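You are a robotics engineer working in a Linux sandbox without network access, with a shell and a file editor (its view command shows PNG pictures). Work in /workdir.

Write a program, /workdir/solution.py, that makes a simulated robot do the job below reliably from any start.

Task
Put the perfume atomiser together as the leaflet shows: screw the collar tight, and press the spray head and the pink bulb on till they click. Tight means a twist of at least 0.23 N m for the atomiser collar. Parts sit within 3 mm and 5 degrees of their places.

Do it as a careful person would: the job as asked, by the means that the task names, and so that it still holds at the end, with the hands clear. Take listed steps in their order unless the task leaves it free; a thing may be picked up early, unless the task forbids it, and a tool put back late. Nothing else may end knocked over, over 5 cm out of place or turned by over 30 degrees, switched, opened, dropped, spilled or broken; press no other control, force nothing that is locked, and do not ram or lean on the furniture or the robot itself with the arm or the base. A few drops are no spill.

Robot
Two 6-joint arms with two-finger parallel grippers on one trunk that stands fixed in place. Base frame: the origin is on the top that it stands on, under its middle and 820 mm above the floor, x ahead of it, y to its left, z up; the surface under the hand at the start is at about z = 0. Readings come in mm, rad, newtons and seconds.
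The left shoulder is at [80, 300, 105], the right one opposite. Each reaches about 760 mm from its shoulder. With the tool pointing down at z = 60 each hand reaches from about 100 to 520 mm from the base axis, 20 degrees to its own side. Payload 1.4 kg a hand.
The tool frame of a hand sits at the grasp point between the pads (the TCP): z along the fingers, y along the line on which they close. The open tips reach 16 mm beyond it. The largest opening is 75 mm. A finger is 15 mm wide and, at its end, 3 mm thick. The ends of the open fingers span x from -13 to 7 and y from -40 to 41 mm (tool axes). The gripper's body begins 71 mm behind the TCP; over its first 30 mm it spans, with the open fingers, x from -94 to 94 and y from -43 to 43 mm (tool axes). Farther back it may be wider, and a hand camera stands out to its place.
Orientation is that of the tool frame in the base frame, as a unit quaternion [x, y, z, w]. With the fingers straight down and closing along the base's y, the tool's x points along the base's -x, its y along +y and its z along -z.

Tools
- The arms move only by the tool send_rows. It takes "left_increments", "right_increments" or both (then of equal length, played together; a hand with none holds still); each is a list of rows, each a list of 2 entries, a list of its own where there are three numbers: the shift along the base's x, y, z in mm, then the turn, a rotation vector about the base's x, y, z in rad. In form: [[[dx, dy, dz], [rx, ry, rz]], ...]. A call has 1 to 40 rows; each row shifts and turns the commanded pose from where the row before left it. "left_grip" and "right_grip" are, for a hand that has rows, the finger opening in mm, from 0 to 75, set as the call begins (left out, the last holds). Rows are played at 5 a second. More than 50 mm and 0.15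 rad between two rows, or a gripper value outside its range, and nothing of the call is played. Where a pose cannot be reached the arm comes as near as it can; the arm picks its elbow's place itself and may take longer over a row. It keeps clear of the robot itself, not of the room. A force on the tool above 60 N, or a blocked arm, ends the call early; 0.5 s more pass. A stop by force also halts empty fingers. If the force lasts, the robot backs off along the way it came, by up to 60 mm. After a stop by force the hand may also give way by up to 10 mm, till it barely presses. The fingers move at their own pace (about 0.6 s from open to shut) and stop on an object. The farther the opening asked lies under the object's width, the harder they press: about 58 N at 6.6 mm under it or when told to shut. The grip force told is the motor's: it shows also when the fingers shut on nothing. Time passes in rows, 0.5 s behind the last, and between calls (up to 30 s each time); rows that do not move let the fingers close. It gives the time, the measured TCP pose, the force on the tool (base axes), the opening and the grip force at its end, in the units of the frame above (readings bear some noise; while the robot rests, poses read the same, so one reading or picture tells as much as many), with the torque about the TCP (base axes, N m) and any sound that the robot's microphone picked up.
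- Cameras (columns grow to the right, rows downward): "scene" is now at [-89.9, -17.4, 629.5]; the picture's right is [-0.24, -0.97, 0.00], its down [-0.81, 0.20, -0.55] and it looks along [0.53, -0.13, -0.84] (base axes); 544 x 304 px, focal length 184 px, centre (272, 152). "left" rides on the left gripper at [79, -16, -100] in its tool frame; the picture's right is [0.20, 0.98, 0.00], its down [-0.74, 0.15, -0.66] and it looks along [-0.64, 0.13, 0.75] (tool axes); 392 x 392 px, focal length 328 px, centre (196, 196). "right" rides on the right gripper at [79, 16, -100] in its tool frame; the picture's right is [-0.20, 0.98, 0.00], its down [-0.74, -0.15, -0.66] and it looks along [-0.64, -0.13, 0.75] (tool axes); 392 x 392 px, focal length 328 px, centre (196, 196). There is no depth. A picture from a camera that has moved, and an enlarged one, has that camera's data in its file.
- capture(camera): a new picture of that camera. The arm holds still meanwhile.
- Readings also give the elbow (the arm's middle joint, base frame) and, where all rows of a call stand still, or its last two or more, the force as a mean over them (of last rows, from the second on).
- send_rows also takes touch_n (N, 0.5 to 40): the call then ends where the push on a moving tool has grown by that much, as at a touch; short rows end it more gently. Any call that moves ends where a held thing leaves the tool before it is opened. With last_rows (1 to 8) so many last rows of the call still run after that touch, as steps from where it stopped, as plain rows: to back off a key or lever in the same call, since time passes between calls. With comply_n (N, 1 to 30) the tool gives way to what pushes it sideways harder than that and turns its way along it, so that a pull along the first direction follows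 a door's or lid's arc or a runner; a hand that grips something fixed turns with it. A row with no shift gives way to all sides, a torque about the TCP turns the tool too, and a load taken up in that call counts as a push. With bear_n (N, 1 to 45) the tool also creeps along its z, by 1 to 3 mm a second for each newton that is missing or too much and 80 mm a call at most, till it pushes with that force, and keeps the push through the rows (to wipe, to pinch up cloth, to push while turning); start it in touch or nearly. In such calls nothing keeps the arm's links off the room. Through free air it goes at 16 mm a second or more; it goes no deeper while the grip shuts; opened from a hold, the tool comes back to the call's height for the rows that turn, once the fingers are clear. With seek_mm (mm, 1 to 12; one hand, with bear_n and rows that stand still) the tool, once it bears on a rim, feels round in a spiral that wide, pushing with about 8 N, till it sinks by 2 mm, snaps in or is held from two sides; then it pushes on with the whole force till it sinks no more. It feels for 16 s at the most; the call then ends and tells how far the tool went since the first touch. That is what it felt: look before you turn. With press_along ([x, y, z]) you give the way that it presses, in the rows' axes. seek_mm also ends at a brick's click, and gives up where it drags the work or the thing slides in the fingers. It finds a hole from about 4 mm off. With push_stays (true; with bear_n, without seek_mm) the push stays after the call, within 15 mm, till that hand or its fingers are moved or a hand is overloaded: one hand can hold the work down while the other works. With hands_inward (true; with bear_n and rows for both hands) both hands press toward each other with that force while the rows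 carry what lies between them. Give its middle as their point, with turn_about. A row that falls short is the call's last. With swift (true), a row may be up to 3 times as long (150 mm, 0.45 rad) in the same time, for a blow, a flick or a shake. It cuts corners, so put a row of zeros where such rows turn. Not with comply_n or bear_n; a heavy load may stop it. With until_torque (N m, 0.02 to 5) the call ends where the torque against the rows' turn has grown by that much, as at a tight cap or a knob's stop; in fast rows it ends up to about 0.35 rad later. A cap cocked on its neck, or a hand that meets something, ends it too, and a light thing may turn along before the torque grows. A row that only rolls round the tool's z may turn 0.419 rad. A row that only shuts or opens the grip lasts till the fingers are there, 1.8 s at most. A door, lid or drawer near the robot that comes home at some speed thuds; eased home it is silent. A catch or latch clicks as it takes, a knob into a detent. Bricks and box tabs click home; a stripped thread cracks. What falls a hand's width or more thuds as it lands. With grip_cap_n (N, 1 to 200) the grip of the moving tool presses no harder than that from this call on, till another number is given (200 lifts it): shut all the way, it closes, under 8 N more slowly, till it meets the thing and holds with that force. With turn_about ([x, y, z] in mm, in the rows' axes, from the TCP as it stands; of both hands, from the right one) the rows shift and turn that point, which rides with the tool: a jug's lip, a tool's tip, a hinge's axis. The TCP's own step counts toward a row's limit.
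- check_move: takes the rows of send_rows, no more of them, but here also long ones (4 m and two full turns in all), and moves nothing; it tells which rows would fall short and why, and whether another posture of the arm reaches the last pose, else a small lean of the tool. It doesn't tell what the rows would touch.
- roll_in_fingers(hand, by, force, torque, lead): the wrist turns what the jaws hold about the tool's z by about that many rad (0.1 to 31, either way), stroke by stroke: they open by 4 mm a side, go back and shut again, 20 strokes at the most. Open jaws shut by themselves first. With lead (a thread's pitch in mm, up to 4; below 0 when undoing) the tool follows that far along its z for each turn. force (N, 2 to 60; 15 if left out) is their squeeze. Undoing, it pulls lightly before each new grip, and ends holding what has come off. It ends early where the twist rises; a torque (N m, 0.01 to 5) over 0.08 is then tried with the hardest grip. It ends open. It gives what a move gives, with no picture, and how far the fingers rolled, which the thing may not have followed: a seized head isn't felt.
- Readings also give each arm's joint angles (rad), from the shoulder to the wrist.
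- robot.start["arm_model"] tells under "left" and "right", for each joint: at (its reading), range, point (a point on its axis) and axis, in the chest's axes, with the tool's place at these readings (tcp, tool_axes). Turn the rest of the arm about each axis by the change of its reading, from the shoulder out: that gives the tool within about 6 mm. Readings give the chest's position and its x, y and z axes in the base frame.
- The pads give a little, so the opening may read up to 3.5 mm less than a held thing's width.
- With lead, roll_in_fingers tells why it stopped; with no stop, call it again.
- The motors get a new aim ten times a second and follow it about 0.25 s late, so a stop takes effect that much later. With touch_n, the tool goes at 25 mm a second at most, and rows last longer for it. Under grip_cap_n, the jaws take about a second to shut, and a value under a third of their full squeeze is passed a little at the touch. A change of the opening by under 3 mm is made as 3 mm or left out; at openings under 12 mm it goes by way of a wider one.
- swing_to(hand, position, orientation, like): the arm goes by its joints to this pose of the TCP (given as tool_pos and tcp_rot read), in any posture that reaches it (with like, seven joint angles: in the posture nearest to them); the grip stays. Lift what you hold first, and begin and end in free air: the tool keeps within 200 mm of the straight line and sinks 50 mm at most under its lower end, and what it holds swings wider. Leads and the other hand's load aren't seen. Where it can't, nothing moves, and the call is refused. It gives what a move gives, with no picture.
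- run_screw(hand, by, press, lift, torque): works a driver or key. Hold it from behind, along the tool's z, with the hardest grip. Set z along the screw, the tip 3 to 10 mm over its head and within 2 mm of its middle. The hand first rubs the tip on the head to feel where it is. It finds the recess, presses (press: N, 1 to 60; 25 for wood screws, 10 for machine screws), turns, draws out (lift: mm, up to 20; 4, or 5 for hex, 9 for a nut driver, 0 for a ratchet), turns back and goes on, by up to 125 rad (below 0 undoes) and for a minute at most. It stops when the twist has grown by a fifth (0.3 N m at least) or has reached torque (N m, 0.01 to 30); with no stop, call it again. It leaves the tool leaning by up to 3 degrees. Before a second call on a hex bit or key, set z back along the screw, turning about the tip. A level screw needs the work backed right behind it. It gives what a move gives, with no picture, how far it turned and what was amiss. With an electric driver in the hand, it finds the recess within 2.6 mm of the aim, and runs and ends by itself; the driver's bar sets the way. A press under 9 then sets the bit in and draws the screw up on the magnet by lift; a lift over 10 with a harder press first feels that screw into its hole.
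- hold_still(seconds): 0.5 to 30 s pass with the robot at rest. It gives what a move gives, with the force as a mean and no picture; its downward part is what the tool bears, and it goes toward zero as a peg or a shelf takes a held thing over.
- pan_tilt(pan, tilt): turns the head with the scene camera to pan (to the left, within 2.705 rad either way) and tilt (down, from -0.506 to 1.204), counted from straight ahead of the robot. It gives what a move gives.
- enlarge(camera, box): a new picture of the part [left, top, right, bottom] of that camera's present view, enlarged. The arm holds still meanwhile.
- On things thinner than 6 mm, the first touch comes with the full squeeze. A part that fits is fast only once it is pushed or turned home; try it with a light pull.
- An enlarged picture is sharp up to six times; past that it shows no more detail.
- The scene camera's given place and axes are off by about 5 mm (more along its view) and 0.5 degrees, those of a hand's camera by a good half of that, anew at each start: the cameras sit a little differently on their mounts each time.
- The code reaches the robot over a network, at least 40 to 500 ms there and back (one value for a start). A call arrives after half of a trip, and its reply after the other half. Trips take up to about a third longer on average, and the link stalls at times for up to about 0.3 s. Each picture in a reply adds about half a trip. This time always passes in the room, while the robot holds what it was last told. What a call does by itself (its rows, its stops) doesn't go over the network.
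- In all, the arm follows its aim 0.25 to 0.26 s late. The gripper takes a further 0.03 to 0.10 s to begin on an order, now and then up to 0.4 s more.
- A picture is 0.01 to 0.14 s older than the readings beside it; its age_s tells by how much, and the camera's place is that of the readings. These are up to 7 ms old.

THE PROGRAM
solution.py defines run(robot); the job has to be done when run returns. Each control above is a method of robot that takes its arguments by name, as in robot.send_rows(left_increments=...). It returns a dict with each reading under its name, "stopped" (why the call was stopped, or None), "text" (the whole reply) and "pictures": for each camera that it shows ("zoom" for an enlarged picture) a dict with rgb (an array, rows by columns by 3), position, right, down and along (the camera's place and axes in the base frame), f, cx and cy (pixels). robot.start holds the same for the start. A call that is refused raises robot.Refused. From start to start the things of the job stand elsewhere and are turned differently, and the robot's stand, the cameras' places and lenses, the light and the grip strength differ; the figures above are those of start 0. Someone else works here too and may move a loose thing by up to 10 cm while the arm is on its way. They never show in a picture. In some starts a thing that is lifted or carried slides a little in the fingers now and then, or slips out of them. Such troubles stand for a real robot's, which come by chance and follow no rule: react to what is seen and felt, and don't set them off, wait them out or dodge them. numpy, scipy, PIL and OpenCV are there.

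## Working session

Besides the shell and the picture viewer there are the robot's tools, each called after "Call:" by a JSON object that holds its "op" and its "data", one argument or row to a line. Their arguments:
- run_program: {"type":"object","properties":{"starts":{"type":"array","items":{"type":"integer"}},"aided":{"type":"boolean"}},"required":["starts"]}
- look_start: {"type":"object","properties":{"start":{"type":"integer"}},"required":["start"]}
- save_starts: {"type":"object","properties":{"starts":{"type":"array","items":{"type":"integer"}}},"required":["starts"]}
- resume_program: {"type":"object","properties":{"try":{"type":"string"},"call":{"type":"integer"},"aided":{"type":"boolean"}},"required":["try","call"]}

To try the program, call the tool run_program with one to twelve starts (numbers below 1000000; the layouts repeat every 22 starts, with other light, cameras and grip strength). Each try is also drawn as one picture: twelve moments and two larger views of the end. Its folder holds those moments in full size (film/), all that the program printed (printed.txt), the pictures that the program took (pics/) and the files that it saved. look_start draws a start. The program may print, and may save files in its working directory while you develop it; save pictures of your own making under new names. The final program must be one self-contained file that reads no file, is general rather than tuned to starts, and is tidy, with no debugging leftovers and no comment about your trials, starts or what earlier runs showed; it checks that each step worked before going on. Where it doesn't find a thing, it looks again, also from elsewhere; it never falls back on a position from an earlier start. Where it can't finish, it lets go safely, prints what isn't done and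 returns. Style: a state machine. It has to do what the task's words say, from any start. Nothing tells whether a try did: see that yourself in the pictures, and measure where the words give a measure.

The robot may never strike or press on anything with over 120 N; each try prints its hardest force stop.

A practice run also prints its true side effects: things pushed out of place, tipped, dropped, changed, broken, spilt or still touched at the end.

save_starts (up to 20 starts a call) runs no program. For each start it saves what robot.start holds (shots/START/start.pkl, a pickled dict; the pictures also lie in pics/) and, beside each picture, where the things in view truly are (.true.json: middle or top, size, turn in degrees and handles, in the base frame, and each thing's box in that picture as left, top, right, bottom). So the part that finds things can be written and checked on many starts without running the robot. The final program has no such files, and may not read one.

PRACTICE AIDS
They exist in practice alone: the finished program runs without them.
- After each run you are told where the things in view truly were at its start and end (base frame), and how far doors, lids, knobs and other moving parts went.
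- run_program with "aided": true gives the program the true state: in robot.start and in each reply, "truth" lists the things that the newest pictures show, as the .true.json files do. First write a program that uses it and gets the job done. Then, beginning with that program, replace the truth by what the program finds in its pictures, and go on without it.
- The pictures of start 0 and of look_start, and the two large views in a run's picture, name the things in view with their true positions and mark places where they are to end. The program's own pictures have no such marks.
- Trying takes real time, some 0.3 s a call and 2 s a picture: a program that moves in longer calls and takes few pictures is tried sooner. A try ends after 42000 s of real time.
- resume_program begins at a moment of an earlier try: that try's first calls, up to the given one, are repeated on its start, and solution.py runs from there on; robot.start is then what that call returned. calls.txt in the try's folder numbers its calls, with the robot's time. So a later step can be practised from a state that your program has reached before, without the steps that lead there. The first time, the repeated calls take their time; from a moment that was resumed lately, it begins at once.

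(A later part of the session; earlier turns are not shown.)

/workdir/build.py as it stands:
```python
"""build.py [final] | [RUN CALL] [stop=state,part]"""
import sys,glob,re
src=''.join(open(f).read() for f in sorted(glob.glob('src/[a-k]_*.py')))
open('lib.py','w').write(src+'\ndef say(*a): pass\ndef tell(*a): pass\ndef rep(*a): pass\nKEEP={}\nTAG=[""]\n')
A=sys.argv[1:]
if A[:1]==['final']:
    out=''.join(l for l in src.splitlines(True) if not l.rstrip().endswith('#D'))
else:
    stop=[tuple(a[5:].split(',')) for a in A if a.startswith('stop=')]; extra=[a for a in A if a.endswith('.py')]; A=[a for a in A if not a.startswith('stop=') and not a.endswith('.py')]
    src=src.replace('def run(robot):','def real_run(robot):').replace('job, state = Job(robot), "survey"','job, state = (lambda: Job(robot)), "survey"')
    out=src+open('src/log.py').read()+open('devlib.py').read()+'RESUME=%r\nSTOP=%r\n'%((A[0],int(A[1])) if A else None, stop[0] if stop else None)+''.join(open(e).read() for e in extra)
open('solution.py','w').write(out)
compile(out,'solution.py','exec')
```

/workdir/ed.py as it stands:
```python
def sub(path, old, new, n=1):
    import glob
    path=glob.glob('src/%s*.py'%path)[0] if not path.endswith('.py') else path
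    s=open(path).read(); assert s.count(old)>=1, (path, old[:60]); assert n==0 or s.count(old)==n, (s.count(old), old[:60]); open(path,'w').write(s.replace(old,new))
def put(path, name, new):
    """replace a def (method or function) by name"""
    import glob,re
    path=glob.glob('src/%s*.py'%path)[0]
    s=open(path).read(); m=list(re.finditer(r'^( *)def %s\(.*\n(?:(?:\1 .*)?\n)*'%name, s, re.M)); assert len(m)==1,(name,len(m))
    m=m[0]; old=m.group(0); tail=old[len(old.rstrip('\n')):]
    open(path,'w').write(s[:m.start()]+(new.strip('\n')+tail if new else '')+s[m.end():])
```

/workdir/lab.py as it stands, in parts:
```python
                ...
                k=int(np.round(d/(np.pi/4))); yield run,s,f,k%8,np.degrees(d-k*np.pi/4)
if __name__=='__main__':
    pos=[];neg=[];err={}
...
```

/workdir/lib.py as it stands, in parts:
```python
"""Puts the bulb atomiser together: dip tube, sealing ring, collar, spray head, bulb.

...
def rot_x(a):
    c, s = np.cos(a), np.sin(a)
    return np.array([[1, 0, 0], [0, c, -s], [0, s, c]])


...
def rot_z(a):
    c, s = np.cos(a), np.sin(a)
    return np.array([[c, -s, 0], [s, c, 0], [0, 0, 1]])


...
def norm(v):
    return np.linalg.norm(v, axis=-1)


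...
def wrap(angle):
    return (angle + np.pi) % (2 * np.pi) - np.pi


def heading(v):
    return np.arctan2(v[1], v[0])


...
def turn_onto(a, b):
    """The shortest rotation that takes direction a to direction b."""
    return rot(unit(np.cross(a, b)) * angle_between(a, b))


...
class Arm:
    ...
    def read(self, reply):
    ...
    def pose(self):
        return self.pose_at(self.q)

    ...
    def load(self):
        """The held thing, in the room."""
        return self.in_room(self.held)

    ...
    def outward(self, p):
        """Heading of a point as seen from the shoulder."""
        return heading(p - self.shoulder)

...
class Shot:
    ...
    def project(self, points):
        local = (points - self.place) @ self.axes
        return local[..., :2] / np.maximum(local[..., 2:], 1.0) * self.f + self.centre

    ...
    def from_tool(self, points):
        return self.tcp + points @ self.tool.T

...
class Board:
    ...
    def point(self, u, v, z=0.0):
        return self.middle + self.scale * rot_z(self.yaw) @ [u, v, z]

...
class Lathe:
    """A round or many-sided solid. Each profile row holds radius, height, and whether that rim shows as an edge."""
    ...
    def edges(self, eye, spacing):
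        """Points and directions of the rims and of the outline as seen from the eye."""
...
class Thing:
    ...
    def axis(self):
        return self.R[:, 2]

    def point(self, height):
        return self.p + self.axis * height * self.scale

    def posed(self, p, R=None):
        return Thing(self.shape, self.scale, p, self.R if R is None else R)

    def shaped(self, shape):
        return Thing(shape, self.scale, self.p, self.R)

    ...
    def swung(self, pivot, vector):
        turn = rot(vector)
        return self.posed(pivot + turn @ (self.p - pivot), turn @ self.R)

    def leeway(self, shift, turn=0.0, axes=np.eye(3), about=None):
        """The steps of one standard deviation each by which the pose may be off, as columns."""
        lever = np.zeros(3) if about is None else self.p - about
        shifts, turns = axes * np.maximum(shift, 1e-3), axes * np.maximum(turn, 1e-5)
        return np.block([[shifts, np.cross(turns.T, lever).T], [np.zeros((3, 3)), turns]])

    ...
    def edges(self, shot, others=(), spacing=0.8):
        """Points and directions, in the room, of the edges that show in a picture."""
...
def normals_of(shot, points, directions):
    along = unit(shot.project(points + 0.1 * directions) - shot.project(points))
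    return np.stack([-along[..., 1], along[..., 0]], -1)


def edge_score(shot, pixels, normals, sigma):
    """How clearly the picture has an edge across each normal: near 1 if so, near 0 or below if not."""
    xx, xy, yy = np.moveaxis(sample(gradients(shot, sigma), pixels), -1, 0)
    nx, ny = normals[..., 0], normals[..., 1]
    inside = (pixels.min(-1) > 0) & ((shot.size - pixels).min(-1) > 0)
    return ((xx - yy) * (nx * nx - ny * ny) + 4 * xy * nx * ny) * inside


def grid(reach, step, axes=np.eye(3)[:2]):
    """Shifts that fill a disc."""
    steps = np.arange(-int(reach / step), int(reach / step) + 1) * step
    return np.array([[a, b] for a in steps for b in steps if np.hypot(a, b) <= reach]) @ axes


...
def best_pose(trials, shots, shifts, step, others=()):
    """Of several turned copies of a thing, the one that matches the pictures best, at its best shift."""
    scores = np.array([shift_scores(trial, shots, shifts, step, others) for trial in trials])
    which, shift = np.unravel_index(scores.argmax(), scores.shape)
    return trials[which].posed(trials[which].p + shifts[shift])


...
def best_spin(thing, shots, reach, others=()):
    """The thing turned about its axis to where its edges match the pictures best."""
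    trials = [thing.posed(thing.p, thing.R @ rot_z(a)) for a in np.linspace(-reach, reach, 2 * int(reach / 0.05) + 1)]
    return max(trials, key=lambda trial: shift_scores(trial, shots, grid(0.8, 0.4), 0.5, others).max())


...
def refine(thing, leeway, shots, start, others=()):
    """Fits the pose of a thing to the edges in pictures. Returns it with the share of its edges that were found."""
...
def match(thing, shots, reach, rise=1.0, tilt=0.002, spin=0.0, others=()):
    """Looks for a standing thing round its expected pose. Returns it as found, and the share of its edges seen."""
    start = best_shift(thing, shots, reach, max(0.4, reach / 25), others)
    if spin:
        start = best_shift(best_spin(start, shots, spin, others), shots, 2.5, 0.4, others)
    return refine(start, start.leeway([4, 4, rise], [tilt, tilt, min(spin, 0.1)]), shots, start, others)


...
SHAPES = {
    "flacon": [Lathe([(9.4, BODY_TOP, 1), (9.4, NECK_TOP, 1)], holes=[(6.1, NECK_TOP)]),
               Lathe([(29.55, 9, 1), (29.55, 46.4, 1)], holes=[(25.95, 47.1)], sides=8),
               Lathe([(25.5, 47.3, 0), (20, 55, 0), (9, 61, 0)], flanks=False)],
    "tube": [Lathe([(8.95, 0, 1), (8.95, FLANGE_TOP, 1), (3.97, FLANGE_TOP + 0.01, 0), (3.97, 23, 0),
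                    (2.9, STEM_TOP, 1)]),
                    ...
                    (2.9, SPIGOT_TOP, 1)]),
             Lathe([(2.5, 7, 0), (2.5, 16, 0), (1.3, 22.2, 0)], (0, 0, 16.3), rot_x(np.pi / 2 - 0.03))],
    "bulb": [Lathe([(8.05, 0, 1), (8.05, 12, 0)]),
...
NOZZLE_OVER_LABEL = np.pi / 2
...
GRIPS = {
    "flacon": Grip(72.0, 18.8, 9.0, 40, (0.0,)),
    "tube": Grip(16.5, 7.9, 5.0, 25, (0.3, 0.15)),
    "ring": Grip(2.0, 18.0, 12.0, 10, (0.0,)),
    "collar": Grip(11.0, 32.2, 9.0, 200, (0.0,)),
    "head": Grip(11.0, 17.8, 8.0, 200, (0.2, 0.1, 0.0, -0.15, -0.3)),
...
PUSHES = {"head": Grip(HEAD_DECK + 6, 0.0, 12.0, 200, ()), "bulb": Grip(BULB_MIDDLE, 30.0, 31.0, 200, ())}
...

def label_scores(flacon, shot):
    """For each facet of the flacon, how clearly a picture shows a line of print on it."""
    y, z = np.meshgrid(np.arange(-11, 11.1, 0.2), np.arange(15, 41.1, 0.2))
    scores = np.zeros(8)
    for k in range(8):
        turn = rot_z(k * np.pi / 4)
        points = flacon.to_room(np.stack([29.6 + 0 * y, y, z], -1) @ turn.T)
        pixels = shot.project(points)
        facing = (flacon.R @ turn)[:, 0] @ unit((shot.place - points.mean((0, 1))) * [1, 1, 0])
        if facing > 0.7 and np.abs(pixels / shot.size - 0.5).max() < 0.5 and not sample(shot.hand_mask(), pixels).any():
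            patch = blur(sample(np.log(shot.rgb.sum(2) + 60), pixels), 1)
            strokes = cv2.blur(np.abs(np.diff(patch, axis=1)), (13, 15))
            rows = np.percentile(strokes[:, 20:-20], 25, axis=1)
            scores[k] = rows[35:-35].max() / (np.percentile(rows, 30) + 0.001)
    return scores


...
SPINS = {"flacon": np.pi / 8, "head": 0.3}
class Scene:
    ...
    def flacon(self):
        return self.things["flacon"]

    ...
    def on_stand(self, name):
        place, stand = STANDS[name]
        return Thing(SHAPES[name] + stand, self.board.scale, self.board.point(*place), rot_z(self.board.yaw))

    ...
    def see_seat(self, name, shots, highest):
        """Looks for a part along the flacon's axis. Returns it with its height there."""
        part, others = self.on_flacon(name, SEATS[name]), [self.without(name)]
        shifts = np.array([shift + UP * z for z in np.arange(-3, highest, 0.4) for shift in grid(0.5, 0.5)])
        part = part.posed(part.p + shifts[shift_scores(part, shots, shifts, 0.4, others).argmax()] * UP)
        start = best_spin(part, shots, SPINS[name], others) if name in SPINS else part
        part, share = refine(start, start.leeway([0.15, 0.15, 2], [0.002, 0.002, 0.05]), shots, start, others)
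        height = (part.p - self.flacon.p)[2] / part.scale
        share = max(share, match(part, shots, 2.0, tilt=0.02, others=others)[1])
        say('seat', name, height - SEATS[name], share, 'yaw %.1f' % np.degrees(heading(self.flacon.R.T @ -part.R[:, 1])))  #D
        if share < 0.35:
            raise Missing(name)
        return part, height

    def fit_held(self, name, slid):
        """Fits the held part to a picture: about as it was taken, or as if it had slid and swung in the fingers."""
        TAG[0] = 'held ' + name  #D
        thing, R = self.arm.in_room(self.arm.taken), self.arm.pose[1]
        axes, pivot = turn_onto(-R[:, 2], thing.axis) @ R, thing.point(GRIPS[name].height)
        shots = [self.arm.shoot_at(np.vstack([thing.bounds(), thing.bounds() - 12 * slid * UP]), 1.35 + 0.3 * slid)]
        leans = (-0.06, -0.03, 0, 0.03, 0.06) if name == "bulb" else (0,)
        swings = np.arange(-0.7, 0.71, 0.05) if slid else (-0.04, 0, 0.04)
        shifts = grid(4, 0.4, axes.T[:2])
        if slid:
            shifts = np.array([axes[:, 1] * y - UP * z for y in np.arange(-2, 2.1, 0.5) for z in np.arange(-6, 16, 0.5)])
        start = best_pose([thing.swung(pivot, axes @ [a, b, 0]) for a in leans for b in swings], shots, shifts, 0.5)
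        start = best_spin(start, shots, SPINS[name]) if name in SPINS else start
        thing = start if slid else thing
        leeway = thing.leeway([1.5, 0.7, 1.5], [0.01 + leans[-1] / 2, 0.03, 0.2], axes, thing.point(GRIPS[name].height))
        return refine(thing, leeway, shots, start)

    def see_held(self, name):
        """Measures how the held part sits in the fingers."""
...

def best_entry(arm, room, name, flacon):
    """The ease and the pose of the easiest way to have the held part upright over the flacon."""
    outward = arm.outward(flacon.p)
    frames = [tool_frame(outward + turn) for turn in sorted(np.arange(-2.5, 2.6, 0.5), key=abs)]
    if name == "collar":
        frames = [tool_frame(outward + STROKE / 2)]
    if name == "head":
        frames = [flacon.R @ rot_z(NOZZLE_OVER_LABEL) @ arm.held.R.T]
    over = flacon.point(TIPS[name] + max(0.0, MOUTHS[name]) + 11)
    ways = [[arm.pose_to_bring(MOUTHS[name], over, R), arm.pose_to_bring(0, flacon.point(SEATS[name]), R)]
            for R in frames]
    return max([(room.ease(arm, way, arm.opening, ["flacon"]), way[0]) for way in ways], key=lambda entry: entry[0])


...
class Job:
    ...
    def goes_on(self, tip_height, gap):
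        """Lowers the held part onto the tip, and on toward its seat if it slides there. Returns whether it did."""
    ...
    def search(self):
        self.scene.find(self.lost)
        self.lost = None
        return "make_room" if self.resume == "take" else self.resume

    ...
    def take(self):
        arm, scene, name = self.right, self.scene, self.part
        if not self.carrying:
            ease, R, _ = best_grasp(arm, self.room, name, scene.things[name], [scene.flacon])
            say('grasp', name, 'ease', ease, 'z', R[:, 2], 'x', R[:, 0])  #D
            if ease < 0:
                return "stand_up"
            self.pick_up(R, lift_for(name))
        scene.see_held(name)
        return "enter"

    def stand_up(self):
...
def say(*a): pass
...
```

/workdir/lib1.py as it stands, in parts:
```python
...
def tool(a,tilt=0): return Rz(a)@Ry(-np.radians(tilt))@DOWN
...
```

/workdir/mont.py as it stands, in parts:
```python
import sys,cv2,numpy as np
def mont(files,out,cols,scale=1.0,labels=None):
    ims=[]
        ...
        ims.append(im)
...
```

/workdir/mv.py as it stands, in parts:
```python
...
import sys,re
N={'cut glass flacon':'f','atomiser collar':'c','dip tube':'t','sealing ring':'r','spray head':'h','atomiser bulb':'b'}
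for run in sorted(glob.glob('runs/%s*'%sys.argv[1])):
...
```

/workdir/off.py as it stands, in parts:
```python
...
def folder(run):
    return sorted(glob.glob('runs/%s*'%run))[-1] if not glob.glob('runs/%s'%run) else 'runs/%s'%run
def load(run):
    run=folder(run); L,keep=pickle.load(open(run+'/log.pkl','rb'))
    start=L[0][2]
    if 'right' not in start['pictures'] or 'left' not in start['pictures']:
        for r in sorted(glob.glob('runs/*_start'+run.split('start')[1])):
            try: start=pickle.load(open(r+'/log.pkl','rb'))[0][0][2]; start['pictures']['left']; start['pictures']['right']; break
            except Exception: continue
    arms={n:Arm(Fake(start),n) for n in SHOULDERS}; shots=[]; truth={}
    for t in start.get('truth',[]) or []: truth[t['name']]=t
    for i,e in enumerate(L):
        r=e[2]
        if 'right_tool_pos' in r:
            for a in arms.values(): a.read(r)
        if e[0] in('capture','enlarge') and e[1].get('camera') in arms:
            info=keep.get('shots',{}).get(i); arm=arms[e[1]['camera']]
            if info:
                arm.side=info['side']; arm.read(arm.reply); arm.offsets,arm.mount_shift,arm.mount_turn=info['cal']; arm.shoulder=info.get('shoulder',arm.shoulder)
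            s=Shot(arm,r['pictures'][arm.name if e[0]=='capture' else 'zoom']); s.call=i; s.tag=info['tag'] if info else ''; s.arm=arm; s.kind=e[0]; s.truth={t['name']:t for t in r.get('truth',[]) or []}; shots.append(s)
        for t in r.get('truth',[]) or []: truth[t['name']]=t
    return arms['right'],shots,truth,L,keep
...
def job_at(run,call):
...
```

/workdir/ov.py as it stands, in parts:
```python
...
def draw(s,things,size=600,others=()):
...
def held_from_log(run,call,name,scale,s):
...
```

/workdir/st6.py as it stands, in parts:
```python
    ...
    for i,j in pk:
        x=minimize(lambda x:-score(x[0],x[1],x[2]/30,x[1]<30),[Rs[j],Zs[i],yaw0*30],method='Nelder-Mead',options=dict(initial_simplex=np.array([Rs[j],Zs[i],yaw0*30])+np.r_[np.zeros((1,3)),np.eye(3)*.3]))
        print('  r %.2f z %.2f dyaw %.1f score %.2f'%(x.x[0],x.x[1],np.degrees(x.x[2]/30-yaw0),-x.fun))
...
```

View /workdir/v/a.png

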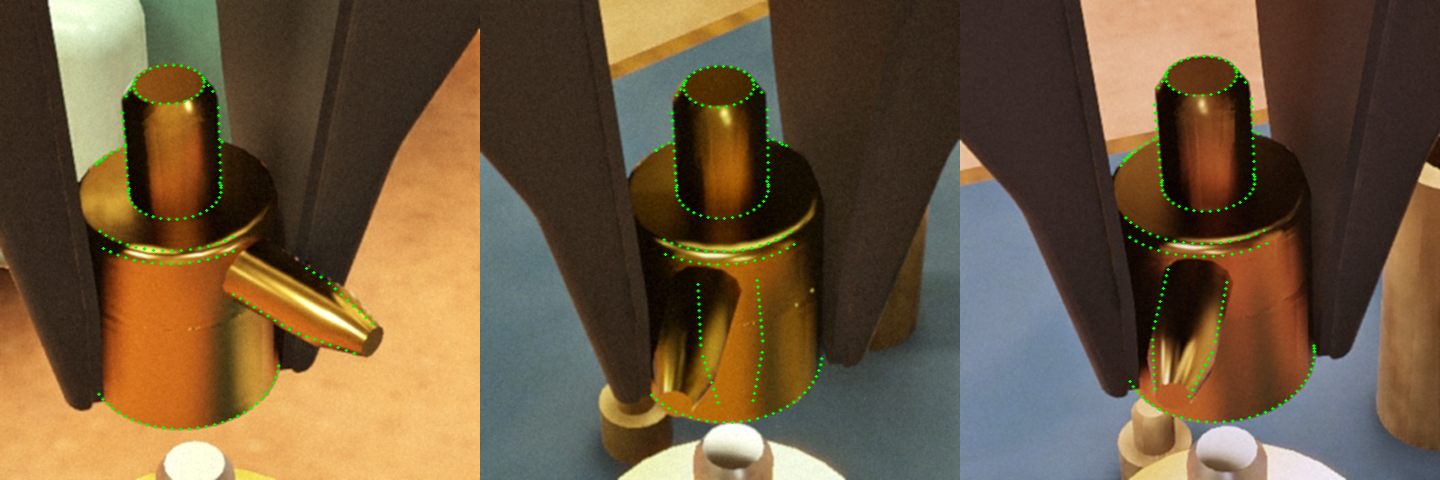

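```bash
cd /workdir && cat > t.py <<'E'
from ov import *
import re,lib
D=[]
for run in sorted(glob.glob('runs/044*')+glob.glob('runs/037*')+glob.glob('runs/036*')):
    run=run[5:]; t=open(folder(run)+'/say.txt').read()
    if "STATE seat ['head']" not in t: continue
    c=int(re.search(r"\[(\d+)\] STATE enter \['head",t).group(1)); job=job_at(run,c); a=job.right
    c0=int(re.search(r"\[(\d+)\] STATE take \['head",t).group(1)); h0=job_at(run,c0).scene.on_stand('head')
    arm,shots,truth,L,keep=load(run)
    ss=[s for s in shots if s.tag=='held head'][:2]; s0=[s for s in shots if s.tag=='see head'][0]
    def ty(s):
        for e in L[s.call:s.call+1]+L[s.call-1:s.call]:
            for x in e[2].get('truth',[]) or []:
                if x['name']=='spray head': return x['yaw']
        return np.nan
    D.append((run,a.__dict__.get('taken',a.held).shaped(SHAPES['head']),h0,s0,ty(s0),[(s,ty(s)) for s in ss]))
    for s in ss+[s0]: s.arm=None
pickle.dump(D,open('hd.pkl','wb'))
E
python3 t.py; cat > t2.py <<'E'
from ov import *
D=pickle.load(open('hd.pkl','rb'))
body=SHAPES['head'][0]
def noz(r=2.5,e=1.3,z=16.3,tilt=0.03,mark=1,k=16,end=22.2): return [body,Lathe([(r,7,0),(r,k,0),(e,end,mark)],(0,0,z),rot_x(np.pi/2-tilt))]
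if __name__=='__main__':
    from scipy.optimize import minimize
    F=[(match(h0,[s0],9,0.5,spin=0.3)[0],s0) for run,tk,h0,s0,y0,ss in D]
    def sc(x):
        v=0
        for f,s in F:
            sh=noz(x[0],x[1],x[2],x[3]/10,1,x[4],x[5]); n=f.shaped(sh[1:]); P,d=n.edges(s,[f.shaped(sh[:1])],0.4); v+=edge_score(s,s.project(P),normals_of(s,P,d),1.0).mean()
        return -v/len(F)
    x0=np.array([2.5,1.3,16.3,0.3,16,22.2]); print(sc(x0))
    r=minimize(sc,x0,method='Nelder-Mead',options=dict(maxfev=220,initial_simplex=np.vstack([x0,x0+np.diag([-.2,.2,.4,.3,1,.5])]))); print(r.x,r.fun)
    x=r.x; mont([draw(s,[f.shaped(noz(x[0],x[1],x[2],x[3]/10,1,x[4],x[5]))],450) for f,s in F[-9::3]],'v/a.png',3,1.0,['']*3)
E
python3 t2.py
```

```text
-0.7894776609415055
[ 2.49  1.31 16.27  0.17 16.72 22.22] -0.874225351533885
```

View /workdir/v/a.png

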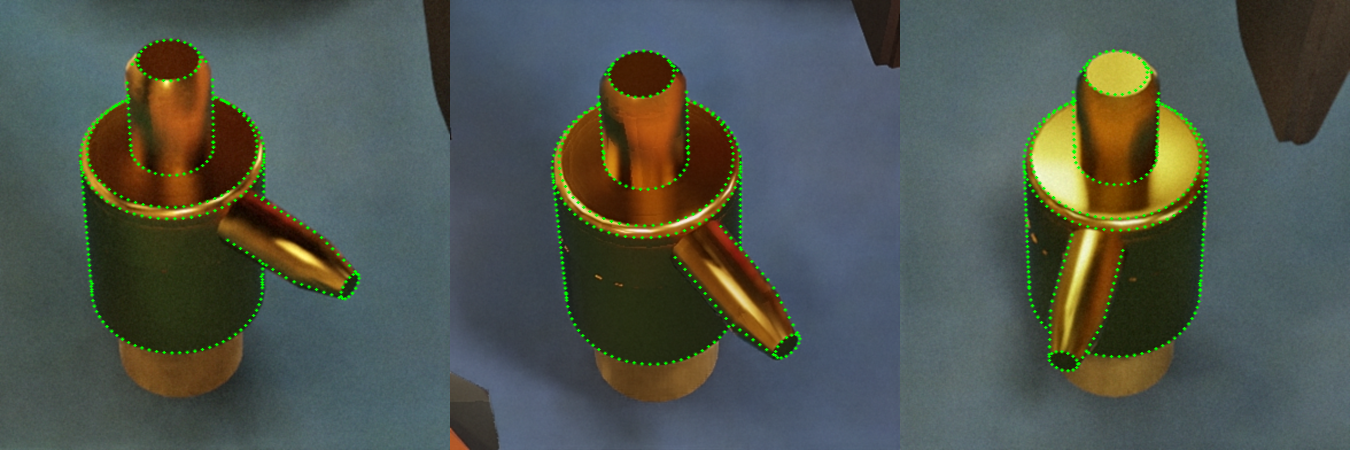

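```bash
cd /workdir && cat > t3.py <<'E'
from t2 import *
SH=noz(2.5,1.3,16.3,0.02,1,16.7,22.2)
def nozzle_turn(head,shot,reach,others=(),w=0.0):
    turns=np.arange(-reach,reach,0.01); body,nozzle=head.shaped(head.shape[:1]),head.shaped(head.shape[1:])
    S=[]
    for a in turns:
        P,d=nozzle.swung(head.p,head.axis*a).edges(shot,[body,*others],0.3)
        S.append(edge_score(shot,shot.project(P),normals_of(shot,P,d),1.0).sum()/(len(P)+5))
    S=np.array(S)-w*turns**2; return head.swung(head.p,head.axis*turns[S.argmax()]),S.max()
E=[]
for run,tk,h0,s0,y0,ss in D:
    f=match(h0.shaped(SH+h0.shape[2:]),[s0],9,0.5,spin=0.3)[0]; yaw=lambda t:np.degrees(heading(t.R[:,0]))
    row='%s stand %.1f'%(run[-3:],yaw(f)-y0)
    for s,y in ss:
        t=tk.posed(s.from_tool(tk.p),s.tool@tk.R).shaped(SH); axes=turn_onto(-s.tool[:,2],t.axis)@s.tool; pv=t.point(11)
        st=best_pose([t.swung(pv,axes@[0,b,0]) for b in (-.04,0,.04)],[s],grid(4,.4,axes.T[:2]),.5)
        a=refine(t,t.leeway([1.5,.7,1.5],[.01,.03,.2],axes,pv),[s],best_spin(st,[s],0.3))[0]
        b=refine(t,t.leeway([1.5,.7,1.5],[.01,.03,.03],axes,pv),[s],st)[0]
        c,q=nozzle_turn(b,s,0.3)
        e=[np.degrees(wrap(np.radians(yaw(x)-y))) for x in (t,a,b,c)]; E.append(e)
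        row+=' | '+' '.join('%5.1f'%v for v in e)+' q%.2f'%q
    print(row)
print(np.nanstd(E,0),np.nanmax(np.abs(E),0))
E
python3 t3.py
```

```text
rt0 stand 0.7 |  -0.4  -0.1  -0.1  -0.1 q0.66 |  -0.1   0.4   0.3   0.9 q0.52
t10 stand 0.2 |   0.0   0.3   0.3   0.3 q0.63 |  -0.2   0.2   0.2   0.2 q0.38
t11 stand 0.4 |  -0.8  -0.7  -0.7  -0.7 q0.66 |  -1.2  -1.2  -1.2  -0.6 q0.56
t12 stand -0.1 |  -0.0   0.1   0.1   0.1 q0.66 |   0.5   0.1   0.1   0.1 q0.73
t16 stand -0.1 |  -0.0   0.1   0.0   0.0 q0.60 |   0.1   0.3   0.3   0.3 q0.64
rt9 stand 0.5 |  -0.0   0.2   0.2   0.2 q0.67 |  -0.5   0.3   0.2   0.2 q0.50
111 stand 0.4 |   0.9   0.9   1.0   1.0 q0.67 |   2.1  -5.1   0.9   0.9 q0.52
123 stand 0.9 |   0.9   0.8   0.8   0.8 q0.78 |   0.9   0.8   0.8   0.8 q0.72
124 stand 0.7 |   0.1   0.3   0.2   0.2 q0.55 |  -0.9  -0.8  -0.8  -0.8 q0.53
125 stand 0.7 |  -0.8  -0.6  -0.6  -0.6 q0.66 |  -0.6  -0.0  -0.1  -0.1 q0.49
128 stand -0.2 |  -0.6  -0.4  -0.4  -0.4 q0.62 |  -0.2   0.5   0.5   0.5 q0.55
129 stand 0.4 |   1.9   1.1   1.2   0.1 q0.65 |   1.9   0.0   2.4   0.1 q0.47
130 stand -0.3 |   0.1   0.2   0.2   0.2 q0.78 |   0.6  -0.2  -0.1  -0.1 q0.59
131 stand 0.3 |  -0.6  -0.3  -0.3  -0.3 q0.66 |  -1.0  -0.6  -0.6  -0.6 q0.62
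127 stand -2.0 |   4.0  -2.1   3.5  -2.2 q0.59 |   3.1  -3.1   3.9  -4.2 q0.43
222 stand -1.1 |  -0.1  -0.2  -0.2  -0.2 q0.68 |  -0.8  -1.3  -1.3  -1.3 q0.55
223 stand 0.8 |   0.5   1.0   1.0   1.0 q0.80 |  -0.1   0.5   0.5   1.0 q0.65
224 stand 0.1 |   0.8  -0.1  -0.1  -0.1 q0.65 |   1.4   0.6   0.6   0.6 q0.61
227 stand -0.1 |  -2.3   0.1  -0.3  -0.3 q0.69 |  -2.6  -2.6  -2.6  -0.4 q0.54
228 stand -0.1 |   4.0   0.4   2.9   0.6 q0.69 |   3.4   0.1   2.8  -0.0 q0.54
234 stand 0.7 |  -1.5  -0.2  -0.3  -0.3 q0.55 |  -1.3   1.5  -0.9   0.3 q0.44
235 stand 0.6 |  -0.4   0.3   0.2   0.2 q0.69 |  -0.9   0.1  -0.1  -0.1 q0.60
241 stand 0.3 |   4.6   0.2   3.7   0.3 q0.55 |   3.7  -0.1   2.8  -0.0 q0.36
[1.63 1.13 1.33 0.86] [4.57 5.06 3.87 4.15]
```

```bash
cd /workdir && cat > e1.py <<'E'
from ed import *
sub('f_', '''Lathe([(2.5, 7, 0), (2.5, 16, 0), (1.3, 22.2, 0)], (0, 0, 16.3), rot_x(np.pi / 2 - 0.03))''', '''Lathe([(2.5, 7, 0), (2.5, 16.7, 0), (1.3, 22.2, 1)], (0, 0, 16.3), rot_x(np.pi / 2 - 0.02))''')
sub('i_', '''def label_scores(''', '''def aim_nozzle(head, shot, reach):
    """The spray head turned about its axis to where a picture shows its nozzle."""
    body, nozzle = head.shaped(head.shape[:1]), head.shaped(head.shape[1:])

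    def score(turn):
        points, directions = nozzle.swung(head.p, head.axis * turn).edges(shot, [body], 0.3)
        scores = edge_score(shot, shot.project(points), normals_of(shot, points, directions), 1.0)
        return scores.sum() / (len(points) + 5) - 0.1 * (turn / reach) ** 2

    return head.swung(head.p, head.axis * max(np.arange(-reach, reach, 0.01), key=score))


def label_scores(''')
sub('j_', '''        start = best_spin(start, shots, SPINS[name]) if name in SPINS else start
        thing = start if slid else thing
        leeway = thing.leeway([1.5, 0.7, 1.5], [0.01 + leans[-1] / 2, 0.03, 0.2], axes, thing.point(GRIPS[name].height))
        return refine(thing, leeway, shots, start)
''', '''        thing = start if slid else thing
        leeway = thing.leeway([1.5, 0.7, 1.5], [0.01 + leans[-1] / 2, 0.03, 0.03], axes, thing.point(GRIPS[name].height))
        found, share = refine(thing, leeway, shots, start)
        return aim_nozzle(found, shots[0], 0.6 if slid else 0.3) if name == "head" else found, share
''')
sub('j_', '''        start = best_spin(part, shots, SPINS[name], others) if name in SPINS else part
        part, share = refine(start, start.leeway([0.15, 0.15, 2], [0.002, 0.002, 0.05]), shots, start, others)
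''', '''        part, share = refine(part, part.leeway([0.15, 0.15, 2], [0.002, 0.002, 0.05]), shots, part, others)
''')
sub('k_2', '''            scene.see_held(name)
            if self.goes_on(''', '''            scene.see_held(name)
            R = head_frame(arm, scene.flacon) if name == "head" else R
            if self.goes_on(''')
sub('k_1', '''        frames = [flacon.R @ rot_z(NOZZLE_OVER_LABEL) @ arm.held.R.T]''', '''        frames = [head_frame(arm, flacon)]''')
sub('k_1', '''def best_entry(''', '''def head_frame(arm, flacon):
    """The frame of the tool that has the held head's nozzle over the label."""
    return flacon.R @ rot_z(NOZZLE_OVER_LABEL) @ arm.held.R.T


def best_entry(''')
E
python3 e1.py; python3 build.py; sed -i "s/+('y'+w\[-1\] if w\[1\]=='head' else '')//" sm; cat > tr.py <<'E'
"""tr.py RUN: final tilts, head yaw and jumps of things in truth"""
from off import *
import sys
N=dict(f='cut glass flacon',t='dip tube',r='sealing ring',c='atomiser collar',h='spray head',b='atomiser bulb')
for run in sorted(glob.glob('runs/%s*'%sys.argv[1])):
    L,keep=pickle.load(open(run+'/log.pkl','rb')); T={}; ev=[]; at={}
    for i,e in enumerate(L):
        for t in e[2].get('truth',None) or []:
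            n=t['name']; o=T.get(n)
            if o and n not in N.values() and 'cord' not in n and (norm(np.subtract(o['centre'],t['centre']))>1.9 or abs(o.get('yaw',0)-t.get('yaw',0))>1.5): ev.append('%d-%d %s %s %d;'%(at[n],i,n,np.subtract(t['centre'],o['centre']),t.get('yaw',0)-o.get('yaw',0)))
            T[n]=t; at[n]=i
    f=T[N['f']]
    print(run[-7:],*['%s%d%s'%(k,T[n]['tilt'],np.subtract(T[n]['centre'],f['centre'])[:2].astype(int).tolist() if k in 'tb' else '') for k,n in N.items() if n in T],'yaw',T[N['h']]['yaw']-f['yaw'],*ev)
E
python3 tr.py 044
```

```text
tart127 f0 t0[0, 0] r0 c0 h3 b3[-2, 1] yaw 3.0
tart222 f0 t0[1, 0] r0 c0 h0 b0[1, -1] yaw -1.0
tart223 f0 t0[0, 0] r0 c0 h0 b0[0, 0] yaw 0.0
tart224 f0 t0[0, 0] r0 c0 h1 b1[0, 0] yaw 0.0
tart225 f0 t0[0, 1] r49 c23 h0 b0[-6, -148] yaw -88.0
tart226 f0 t0[1, 0] r0 c1 h0 b0[92, -132] yaw -113.0
tart227 f0 t0[0, -1] r0 c0 h1 b1[0, -1] yaw -1.0
tart228 f0 t0[1, 0] r0 c0 h1 b1[1, 1] yaw 0.0 121-122 atomiser parts board [2. 2. 0.] 1;
tart234 f0 t0[0, -1] r0 c0 h1 b1[0, 0] yaw 2.0
tart235 f0 t0[0, 0] r0 c0 h1 b1[0, 0] yaw 0.0
tart241 f0 t0[-1, 0] r0 c0 h1 b1[-1, 1] yaw -2.0
```

```bash
cd /workdir && cat > t.py <<'E'
from ov import *
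import re
for run in sorted(glob.glob('runs/044*')):
    run=run[5:]; t=open(folder(run)+'/say.txt').read()
    if "STATE seat ['head']" not in t: continue
    c=int(re.search(r"\[(\d+)\] STATE seat \['head",t).group(1)); c1=int(re.search(r"\[(\d+)\] STATE make_room \['bulb",t).group(1)); job=job_at(run,c); a=job.right
    L,keep=pickle.load(open(folder(run)+'/log.pkl','rb')); F=rot_z(a.outward(a.pose[0])); row=run[-3:]+' held %s |'%(np.degrees((a.held.axis-a.taken.axis)[:2]).round(1))
    for i in range(c-2,c1+1):
        r=L[i][2]
        if 'right_tool_pos' in r: a.read(r)
        T={x['name']:x for x in r.get('truth',[]) or []}
        if a.opening<25: row+=' %s'%np.degrees((a.load.axis@F)[:2]).round(1)+('*' if r.get('heard') else '')
        if 'spray head' in T: row+='t%d'%T['spray head']['tilt']+('f%d'%T['cut glass flacon']['tilt'] if T.get('cut glass flacon',{}).get('tilt') else '')
    print(re.sub(' +',' ',row))
print(T['spray head'])
E
python3 t.py; grep -h "cal[12]" runs/044_start127/say.txt
```

```text
127 held [-0.3 0.2] | [-0.5 0.4]t4 [-1.3 0.2]t2 [-0.5 0.4]t1 [-0.6 0.3]t1 [-0.5 0.4]t1 [-0.2 0.4]t1 [0.7 0.4]*t1 [0.4 0.2]t1t1t1t1t1t1
222 held [-1.2 0.3] | [-0.6 0.1]t3 [-1.1 0.1]t2 [-0.6 0.1]t2 [-0.6 0.1]t2 [-0.6 0.1]t2 [-0.1 0. ]t1 [0.1 0. ]t1 [0.2 0. ]t1 [0.6 0.1]t1 [1.3 0.1]t1 [1.8 0.1]*t1 [ 0.3 -0. ]t0t0t0t0t0t0
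223 held [-1.2 0.4] | [-0.5 -0.2]t3 [-1.3 -0.4]t2 [-0.5 -0.2]t1 [-0.5 -0.3]t1 [-0.5 -0.2]t1 [-0.1 -0.3]t1 [ 0. -0.3]t1 [ 0.9 -0.3]*t0 [ 0.4 -0.9]t0t0t0t0t0t0
224 held [-0. 0.] | [0.1 0.3]t3 [-0.9 0.2]t1 [0.1 0.3]t1 [0.1 0.3]t1 [0.1 0.3]t1 [0.4 0.2]t1 [0.8 0.2]*t1 [0.6 0.3]t1t1t1t1t1t1
227 held [ 0. -0.1] | [-0.7 0. ]t2 [-1.1 0.1]t1 [-0.7 0. ]t1 [-0.7 0.2]t1 [-0.7 0. ]t1 [-0. 0.1]t1 [-0. -0.]t1 [ 0.1 -0. ]t1 [ 0.4 -0.1]t1 [ 1.1 -0.2]t1 [ 1.2 -0.1]t1 [ 1.4 -0.2]t2 [ 1.4 -0.2]t2 [ 2.1 -0.3]*t1 [0.6 0.1]t1t1t1t1t1t1
228 held [1.1 0.1] | [ 0.1 -0.2]t1 [-0.8 0.1]t1 [ 0.1 -0.2]t2 [ 0. -0.]t2 [ 0.1 -0. ]t2 [ 0.2 -0.2]t2 [ 0.4 -0.4]t2 [ 1.1 -0.5]*t2 [0.6 0.2]t2t2t2t2t2t2
234 held [ 0.5 -0.2] | [-0.8 0.2]t3 [-1.5 0.2]t2 [-0.8 0.2]t2 [-1. 0.2]t2 [-0.9 0.2]t2 [-0.5 0.3]t2 [-0.4 0.3]t2 [-0.3 0.2]t2 [0.4 0.2]t2 [0.6 0.2]t2 [0.8 0.1]t2 [0.7 0.2]t2 [1.2 0.1]*t2 [-0.3 0.4]t2t2t2t2t2t2
235 held [ 1.2 -0.4] | [-0.3 -0. ]t2 [-1.3 -0. ]t1 [-0.3 -0. ]t1 [-0.4 0.1]t1 [-0.3 0.1]t1 [-0.2 0.1]t1 [-0.1 0.1]t1 [0. 0.1]t1 [0.5 0.1]t2 [1.2 0. ]t2 [2. 0.1]*t1 [0.6 0.3]t1t1t1t1t1t1
241 held [-0.9 -0. ] | [-0.3 0.4]t3 [-1. 0.3]t2 [-0.3 0.4]t2 [-0.4 0.3]t2 [-0.4 0.3]t2 [0.3 0.3]t2 [0.4 0.4]*t2 [0.1 0.2]t2t2t2t2t2t2
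{'name': 'spray head', 'centre': [251.0, -140.0, 106.0], 'size': [17.0, 30.0, 30.0], 'yaw': -34.0, 'tilt': 2, 'foot_top_z': [91.0, 122.0]}
[20] cal1 [ 252.1  -268.87   -0.03] -99.78 0.935 0.30 [  0.01  -3.37  11.21  15.49  91.39 -13.03] [-0.3  -2.06  0.45]
[30] cal2 [ 253.4  -269.36    1.33] -99.72 0.939 0.45 [ -0.     4.09  -0.15  19.23  92.66 -13.75] [ 0.25 -3.45  0.71]
```

```bash
cd /workdir && cat > t.py <<'E'
from ov import *
import re,sys
for run in sorted(glob.glob('runs/%s*'%sys.argv[1])):
    run=run[5:]; t=open(folder(run)+'/say.txt').read()
    if "STATE seat ['bulb']" not in t: continue
    c=int(re.search(r"\[(\d+)\] STATE seat \['bulb",t).group(1)); job=job_at(run,int(re.search(r"STATE seat \['bulb'\] call (\d+)",t).group(1))); a=job.right
    L,keep=pickle.load(open(folder(run)+'/log.pkl','rb')); F=rot_z(a.outward(a.pose[0])); row=run[-3:]+' |'; p0=a.load.p; last=None
    for i in range(c-1,len(L)):
        r=L[i][2]
        if 'right_tool_pos' in r: a.read(r)
        T={x['name']:x for x in r.get('truth',[]) or []}
        if a.opening<45 and (r.get('heard') or i in (c,) or L[i-1][2].get('heard') or L[min(i+1,len(L)-1)][2].get('heard')): row+=' %d:%s'%(4*(i-c),((a.load.p-p0)@F).round(1))+('*' if r.get('heard') else '')
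        now=''.join('%d'%T[n]['tilt'] if n in T else '-' for n in ('cut glass flacon','spray head','atomiser bulb'))
        if now!=last: row+=' t'+now; last=now
    print(re.sub(' +',' ',row))
E
python3 t.py 044; python3 t.py 037
```

```text
127 | t015 0:[0. 0. 0.] t013 4:[-0.8 -0.2 -2.9] 8:[-1.1 -0.2 -5. ]* t033 12:[-0.6 0.4 -3.9]
222 | t002 0:[0. 0. 0.] t001 12:[ 0.5 -0. -0.4] 16:[-0.1 0.1 -1.7]* t000 20:[ 0.4 -0. -0.2]
223 | t003 0:[0. 0. 0.] t001 t011 40:[ -3.1 1.1 -10.4] 44:[ -3.9 0.9 -11.8]* 48:[ 0.7 0.1 -2.9] t000
224 | t012 0:[0. 0. 0.] t011 28:[-0.9 0.5 -5.9] 32:[-1.4 0.6 -7.3]* 36:[ 1.1 0.5 -1.1]
227 | t013 0:[0. 0. 0.] t012 t011 24:[-0.9 1.5 -9.4] 28:[ -2.5 0.6 -11.8]* 32:[ 0.3 -0.1 -4.9]
228 | t002 0:[0. 0. 0.] t001 8:[-0.2 1.2 -4.5] 12:[-0.7 1.7 -6.4]* t011 16:[ 0.2 0.1 -3.5]
234 | t063 0:[0. 0. 0.] t061 t051 t011 28:[-4.6 1.1 -9.6] 32:[ -5.4 1.5 -10.8]* 36:[-1.5 0.2 -4. ]
235 | t013 0:[0. 0. 0.] t011 40:[ -4.2 -0.5 -12.9] 44:[ -4.8 0.3 -14.5]* 48:[ 0.7 -0.1 -3.7]
241 | t023 0:[0. 0. 0.] t012 t011 8:[-1.1 0.2 -5.2] 12:[-1. 0.2 -6.4]* 16:[-0.5 0.2 -5.9]
111 | t011 0:[0. 0. 0.] t001 8:[-0.5 -0. -3.3] 12:[-0.9 -0.3 -4.6]* t000 16:[-0.5 -0.1 -4.1]
123 | t022 0:[0. 0. 0.] t011 16:[-1.3 0.6 -5.3] 20:[-1.7 0.8 -7. ]* 24:[-0.9 0.3 -5.2] t000
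124 | t043 0:[0. 0. 0.] t042 t012 t022 20:[-2. 0.2 -4.1] 24:[-2.6 0.6 -6.9]* 28:[-1. -0.1 -2.8]
125 | t012 0:[0. 0. 0.] t011 12:[-0.9 0.3 -5.2] 16:[-1.2 0.4 -6.7]* 20:[-0. 0.1 -4.6]
128 | t011 0:[0. 0. 0.] 36:[-1.7 -0.2 -8.1] 40:[-2.4 -0.6 -9.6]* 44:[ 1.4 -0.4 -0.9]
129 | t011 0:[0. 0. 0.] t010 8:[-0.7 0.3 -4.9] 12:[-1. 0.2 -6.2]* t000 16:[-0.3 -0.2 -4.8]
130 | t001 0:[0. 0. 0.] 16:[-0.4 -0.1 -3.4] 20:[-1. 0.1 -5. ]* t000 24:[-0.3 0. -2.9]
131 | t020 0:[0. 0. 0.] t011 8:[-0.5 -0.1 -4.6] 12:[-0.6 0.1 -5.8]* 16:[-0.4 0.1 -5.1]
```

```bash
cd /workdir && W=170 ./sy 044_start127 | sed -n '/STATE take \[.bulb/,/STATE check/p' | grep -v "see flacon"; cat > t4.py <<'E'
from ov import *
import re
run='044_start127'; t=open(folder(run)+'/say.txt').read()
arm,shots,truth,L,keep=load(run); c=int(re.search(r"\[(\d+)\] STATE take \['bulb",t).group(1)); job=job_at(run,c); sc=job.scene.board.scale
ims=[]
for s in shots:
    if s.call>c and s.tag=='held bulb': ims.append(draw(s,[held_from_log(run,s.call,'bulb',sc,s)],450))
    if s.call>c and s.tag=='see bulb': ims.append(draw(s,[match(job.scene.things['bulb'],[s],9,0.5)[0]],450))
mont(ims,'v/a.png',3,1.0,['']*9)
E
python3 t4.py
```

```text
[444] STATE take ['bulb'] call 444 t 851 real 1486 cpu 60
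[444] grasp bulb ease 12 z [ 0.15 -0.25 -0.96] x [-0.5 0.81 -0.3 ]
[447] see bulb [ 226.07 -407.11 10.88] [ 0.37 -1.07 0.17] yaw -99.7 0.81
[451] gripped tcp [ 225.07 -405.77 45.43] off [-0.26 0.07 -0.54] F [ 0.3 -1.4 2.4] T [0.06 0.06 0.06] open 33.30
[453] held bulb [ 8.73 -0.37 33.13] [ 0.13 -0.58 -0.37] axis [-32.44 -1.63] [-2.92 -1.56] 0.76
[453] STATE enter ['bulb'] call 453 t 867 real 1502 cpu 60
[455] held bulb [ 7.78 -0.25 33.81] [-0.82 -0.47 0.31] axis [-32.06 -1.8 ] [-2.54 -1.72] 0.73
[463] dipped tcp [ 280.72 -129.82 144.16] off [ 0.37 0.08 -0.82] F [ 0.4 -0.5 -0.3] T [0.03 0. 0.06] open 33.30
[463] depth 6.29
[463] ENTRY bulb 0 [0. 0. 0.] depth 6.29
[463] bulb [281, -118] y-2 t3 z[111, 164]; tube [283, -118] y-122 t0 z[21, 100];
[463] STATE seat ['bulb'] call 463 t 884 real 1527 cpu 61
[464] press 4 tcp [ 280.42 -130.13 141.27] off [ 0.07 -0.23 -3.7 ] F [0.9 0. 2.8] T [0.03 0.04 0.04] open 33.30
[465] EVENT snap None
[465] press 8 tcp [ 280.33 -130.13 139.25] off [-0.03 -0.23 -5.72] F [-0.1 -0.2 4.4] T [0.03 0.01 0.03] open 33.30
[468] STATE check ['bulb'] call 468 t 891 real 1539 cpu 61
```

View /workdir/v/a.png

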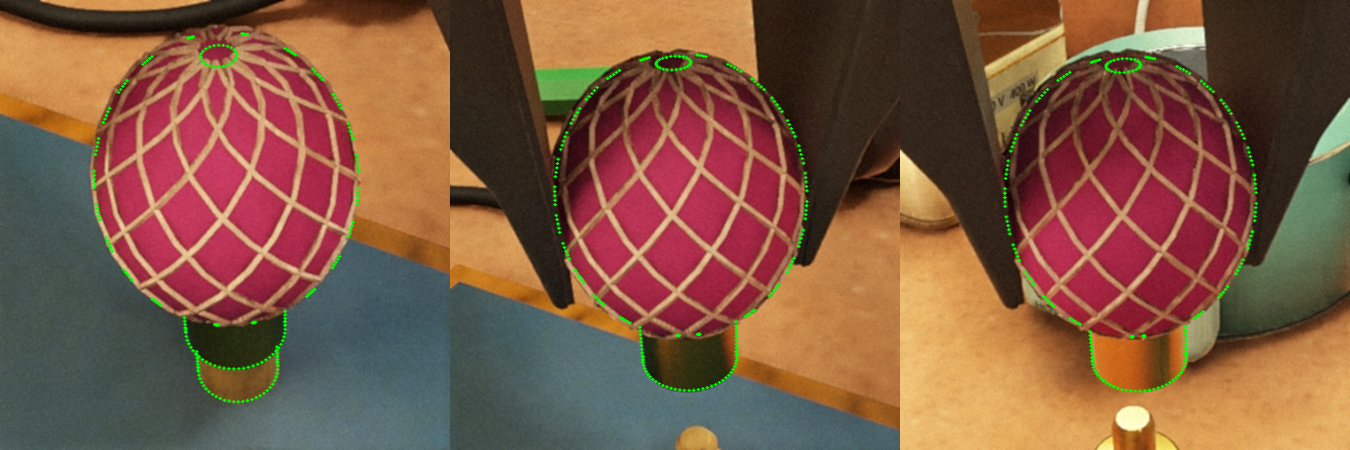

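```bash
cd /workdir && cat > e1.py <<'E'
from ed import *
sub('j_', '''[0.01 + leans[-1] / 2, 0.03, 0.03], axes, thing.point(GRIPS[name].height))''', '''turns, axes, thing.point(GRIPS[name].height))''')
sub('j_', '''        thing = start if slid else thing
''', '''        thing = start if slid else thing
        turns = [0.01 + leans[-1] / 2, 0.016 if name in PUSHES and not slid else 0.03, 0.03]
''')
E
python3 e1.py; cat > away.py <<'E'
_ds = dev_start
def dev_start(make, state):
    return _ds(make, state)[0], "put_away"
E
grep "STATE enter" runs/044_start235/say.txt; python3 build.py 044_start235 48 stop=take,collar away.py
```

```text
[51] STATE enter ['tube'] call 51 t 140 real 162 cpu 26
[77] STATE enter ['ring'] call 77 t 186 real 208 cpu 27
[103] STATE enter ['collar'] call 103 t 230 real 257 cpu 28
[280] STATE enter ['head'] call 280 t 601 real 867 cpu 40
[313] STATE enter ['bulb'] call 313 t 652 real 979 cpu 41
```

```bash
cd /workdir && python3 build.py 044_start235 51 stop=take,collar away.py
```

```text
(no output)
```

Call:
{"op": "resume_program", "data": {
  "try": "044_start235",
  "call": 51,
  "aided": true
}}

```text
start 235: the program ran to its end; ended at 249 s after 61 calls; force stops 0; side effects: none; picture: runs/045_start235/film.png
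truly, at the start (base frame, mm): cut glass flacon middle [331.0, -90.0, 37.0], turned -155.0 degrees; atomiser bulb middle [318.0, -256.0, 36.0], turned -84.0 degrees; roller heater switch middle [472.0, 276.0, 19.0], turned to -0.0 degrees (shut 0.0, open 50.0); hair dryer switch middle [371.0, 400.0, 39.0], turned to -0.0 degrees (shut 0.0, open 50.0); hair dryer middle [354.0, 367.0, 27.0], turned -91.0 degrees; roller heater lid middle [542.0, 350.0, 93.0], turned to -0.0 degrees (shut 0.0, open 95.0); rechargeable cell middle [390.0, -395.0, 0.0], turned -71.0 degrees; curling wand cord middle [550.0, -312.0, 40.0]; roller heater middle [543.0, 350.0, 26.0], turned -91.0 degrees; hot roller middle [379.0, 457.0, 21.0], turned 89.0 degrees; toothbrush charger middle [561.0, -266.0, 8.0], turned -91.0 degrees; battery charger middle [527.0, -405.0, 5.0], turned -91.0 degrees; curling wand middle [289.0, -492.0, 9.0], turned -91.0 degrees; wax warmer middle [531.0, 125.0, 29.0], turned -91.0 degrees; atomiser parts board middle [307.0, -111.0, 25.0], turned -84.0 degrees; battery charger cord middle [650.0, -356.0, 77.0]
truly, at the end (base frame, mm): cut glass flacon middle [331.0, -90.0, 37.0], turned -155.0 degrees; dip tube middle [331.0, -90.0, 60.0], turned -39.0 degrees; sealing ring middle [331.0, -89.0, 79.0], turned -165.0 degrees; atomiser collar middle [370.0, 15.0, 8.0], turned 165.0 degrees; spray head middle [278.0, -193.0, 24.0], turned -84.0 degrees; atomiser bulb middle [318.0, -256.0, 36.0], turned -84.0 degrees; roller heater switch middle [472.0, 276.0, 19.0], turned to -0.0 degrees (shut 0.0, open 50.0); atomiser parts board middle [307.0, -111.0, 25.0], turned -84.0 degrees; hair dryer switch middle [371.0, 400.0, 39.0], turned to -0.0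 degrees (shut 0.0, open 50.0); hair dryer middle [354.0, 367.0, 27.0], turned -91.0 degrees; roller heater lid middle [542.0, 350.0, 93.0], turned to -0.0 degrees (shut 0.0, open 95.0); roller heater middle [543.0, 350.0, 26.0], turned -91.0 degrees; hot roller middle [379.0, 457.0, 21.0], turned 89.0 degrees; wax heat dial middle [443.0, 126.0, 31.0], turned to 0.0 degrees (shut 0.0, open 140.0); wax warmer middle [531.0, 125.0, 29.0], turned -91.0 degrees; nail lamp button middle [557.0, -140.0, 100.0], slid to -0.0 (shut 0.0, open 3.0)
truly, parts that move: roller heater switch turns from 0 (shut) to 50 (open) degrees: -0 at the start, -0 to -0 on the way, -0 at the end; hair dryer switch turns from 0 (shut) to 50 (open) degrees: -0 at the start, -0 to -0 on the way, -0 at the end; roller heater lid turns from 0 (shut) to 95 (open) degrees: -0 at the start, -0 to -0 on the way, -0 at the end; lavender oil bottle pump slides from 0 (shut) to 14 (open) mm: -0 at the start, -0 to -0 on the way, -0 at the end; ultrasonic cleaner lid turns from 0 (shut) to 100 (open) degrees: -0 at the start, -0 to -0 on the way, -0 at the end; wax heat dial turns from 0 (shut) to 140 (open) degrees: 0 at the start, 0 to 0 on the way, 0 at the end; wide middle drawer slides from 0 (shut) to 240 (open) mm: 0 at the start, 0 to 0 on the way, 0 at the end; nail lamp button slides from 0 (shut) to 3 (open) mm: -0 at the start, -0 to -0 on the way, -0 at the end
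```

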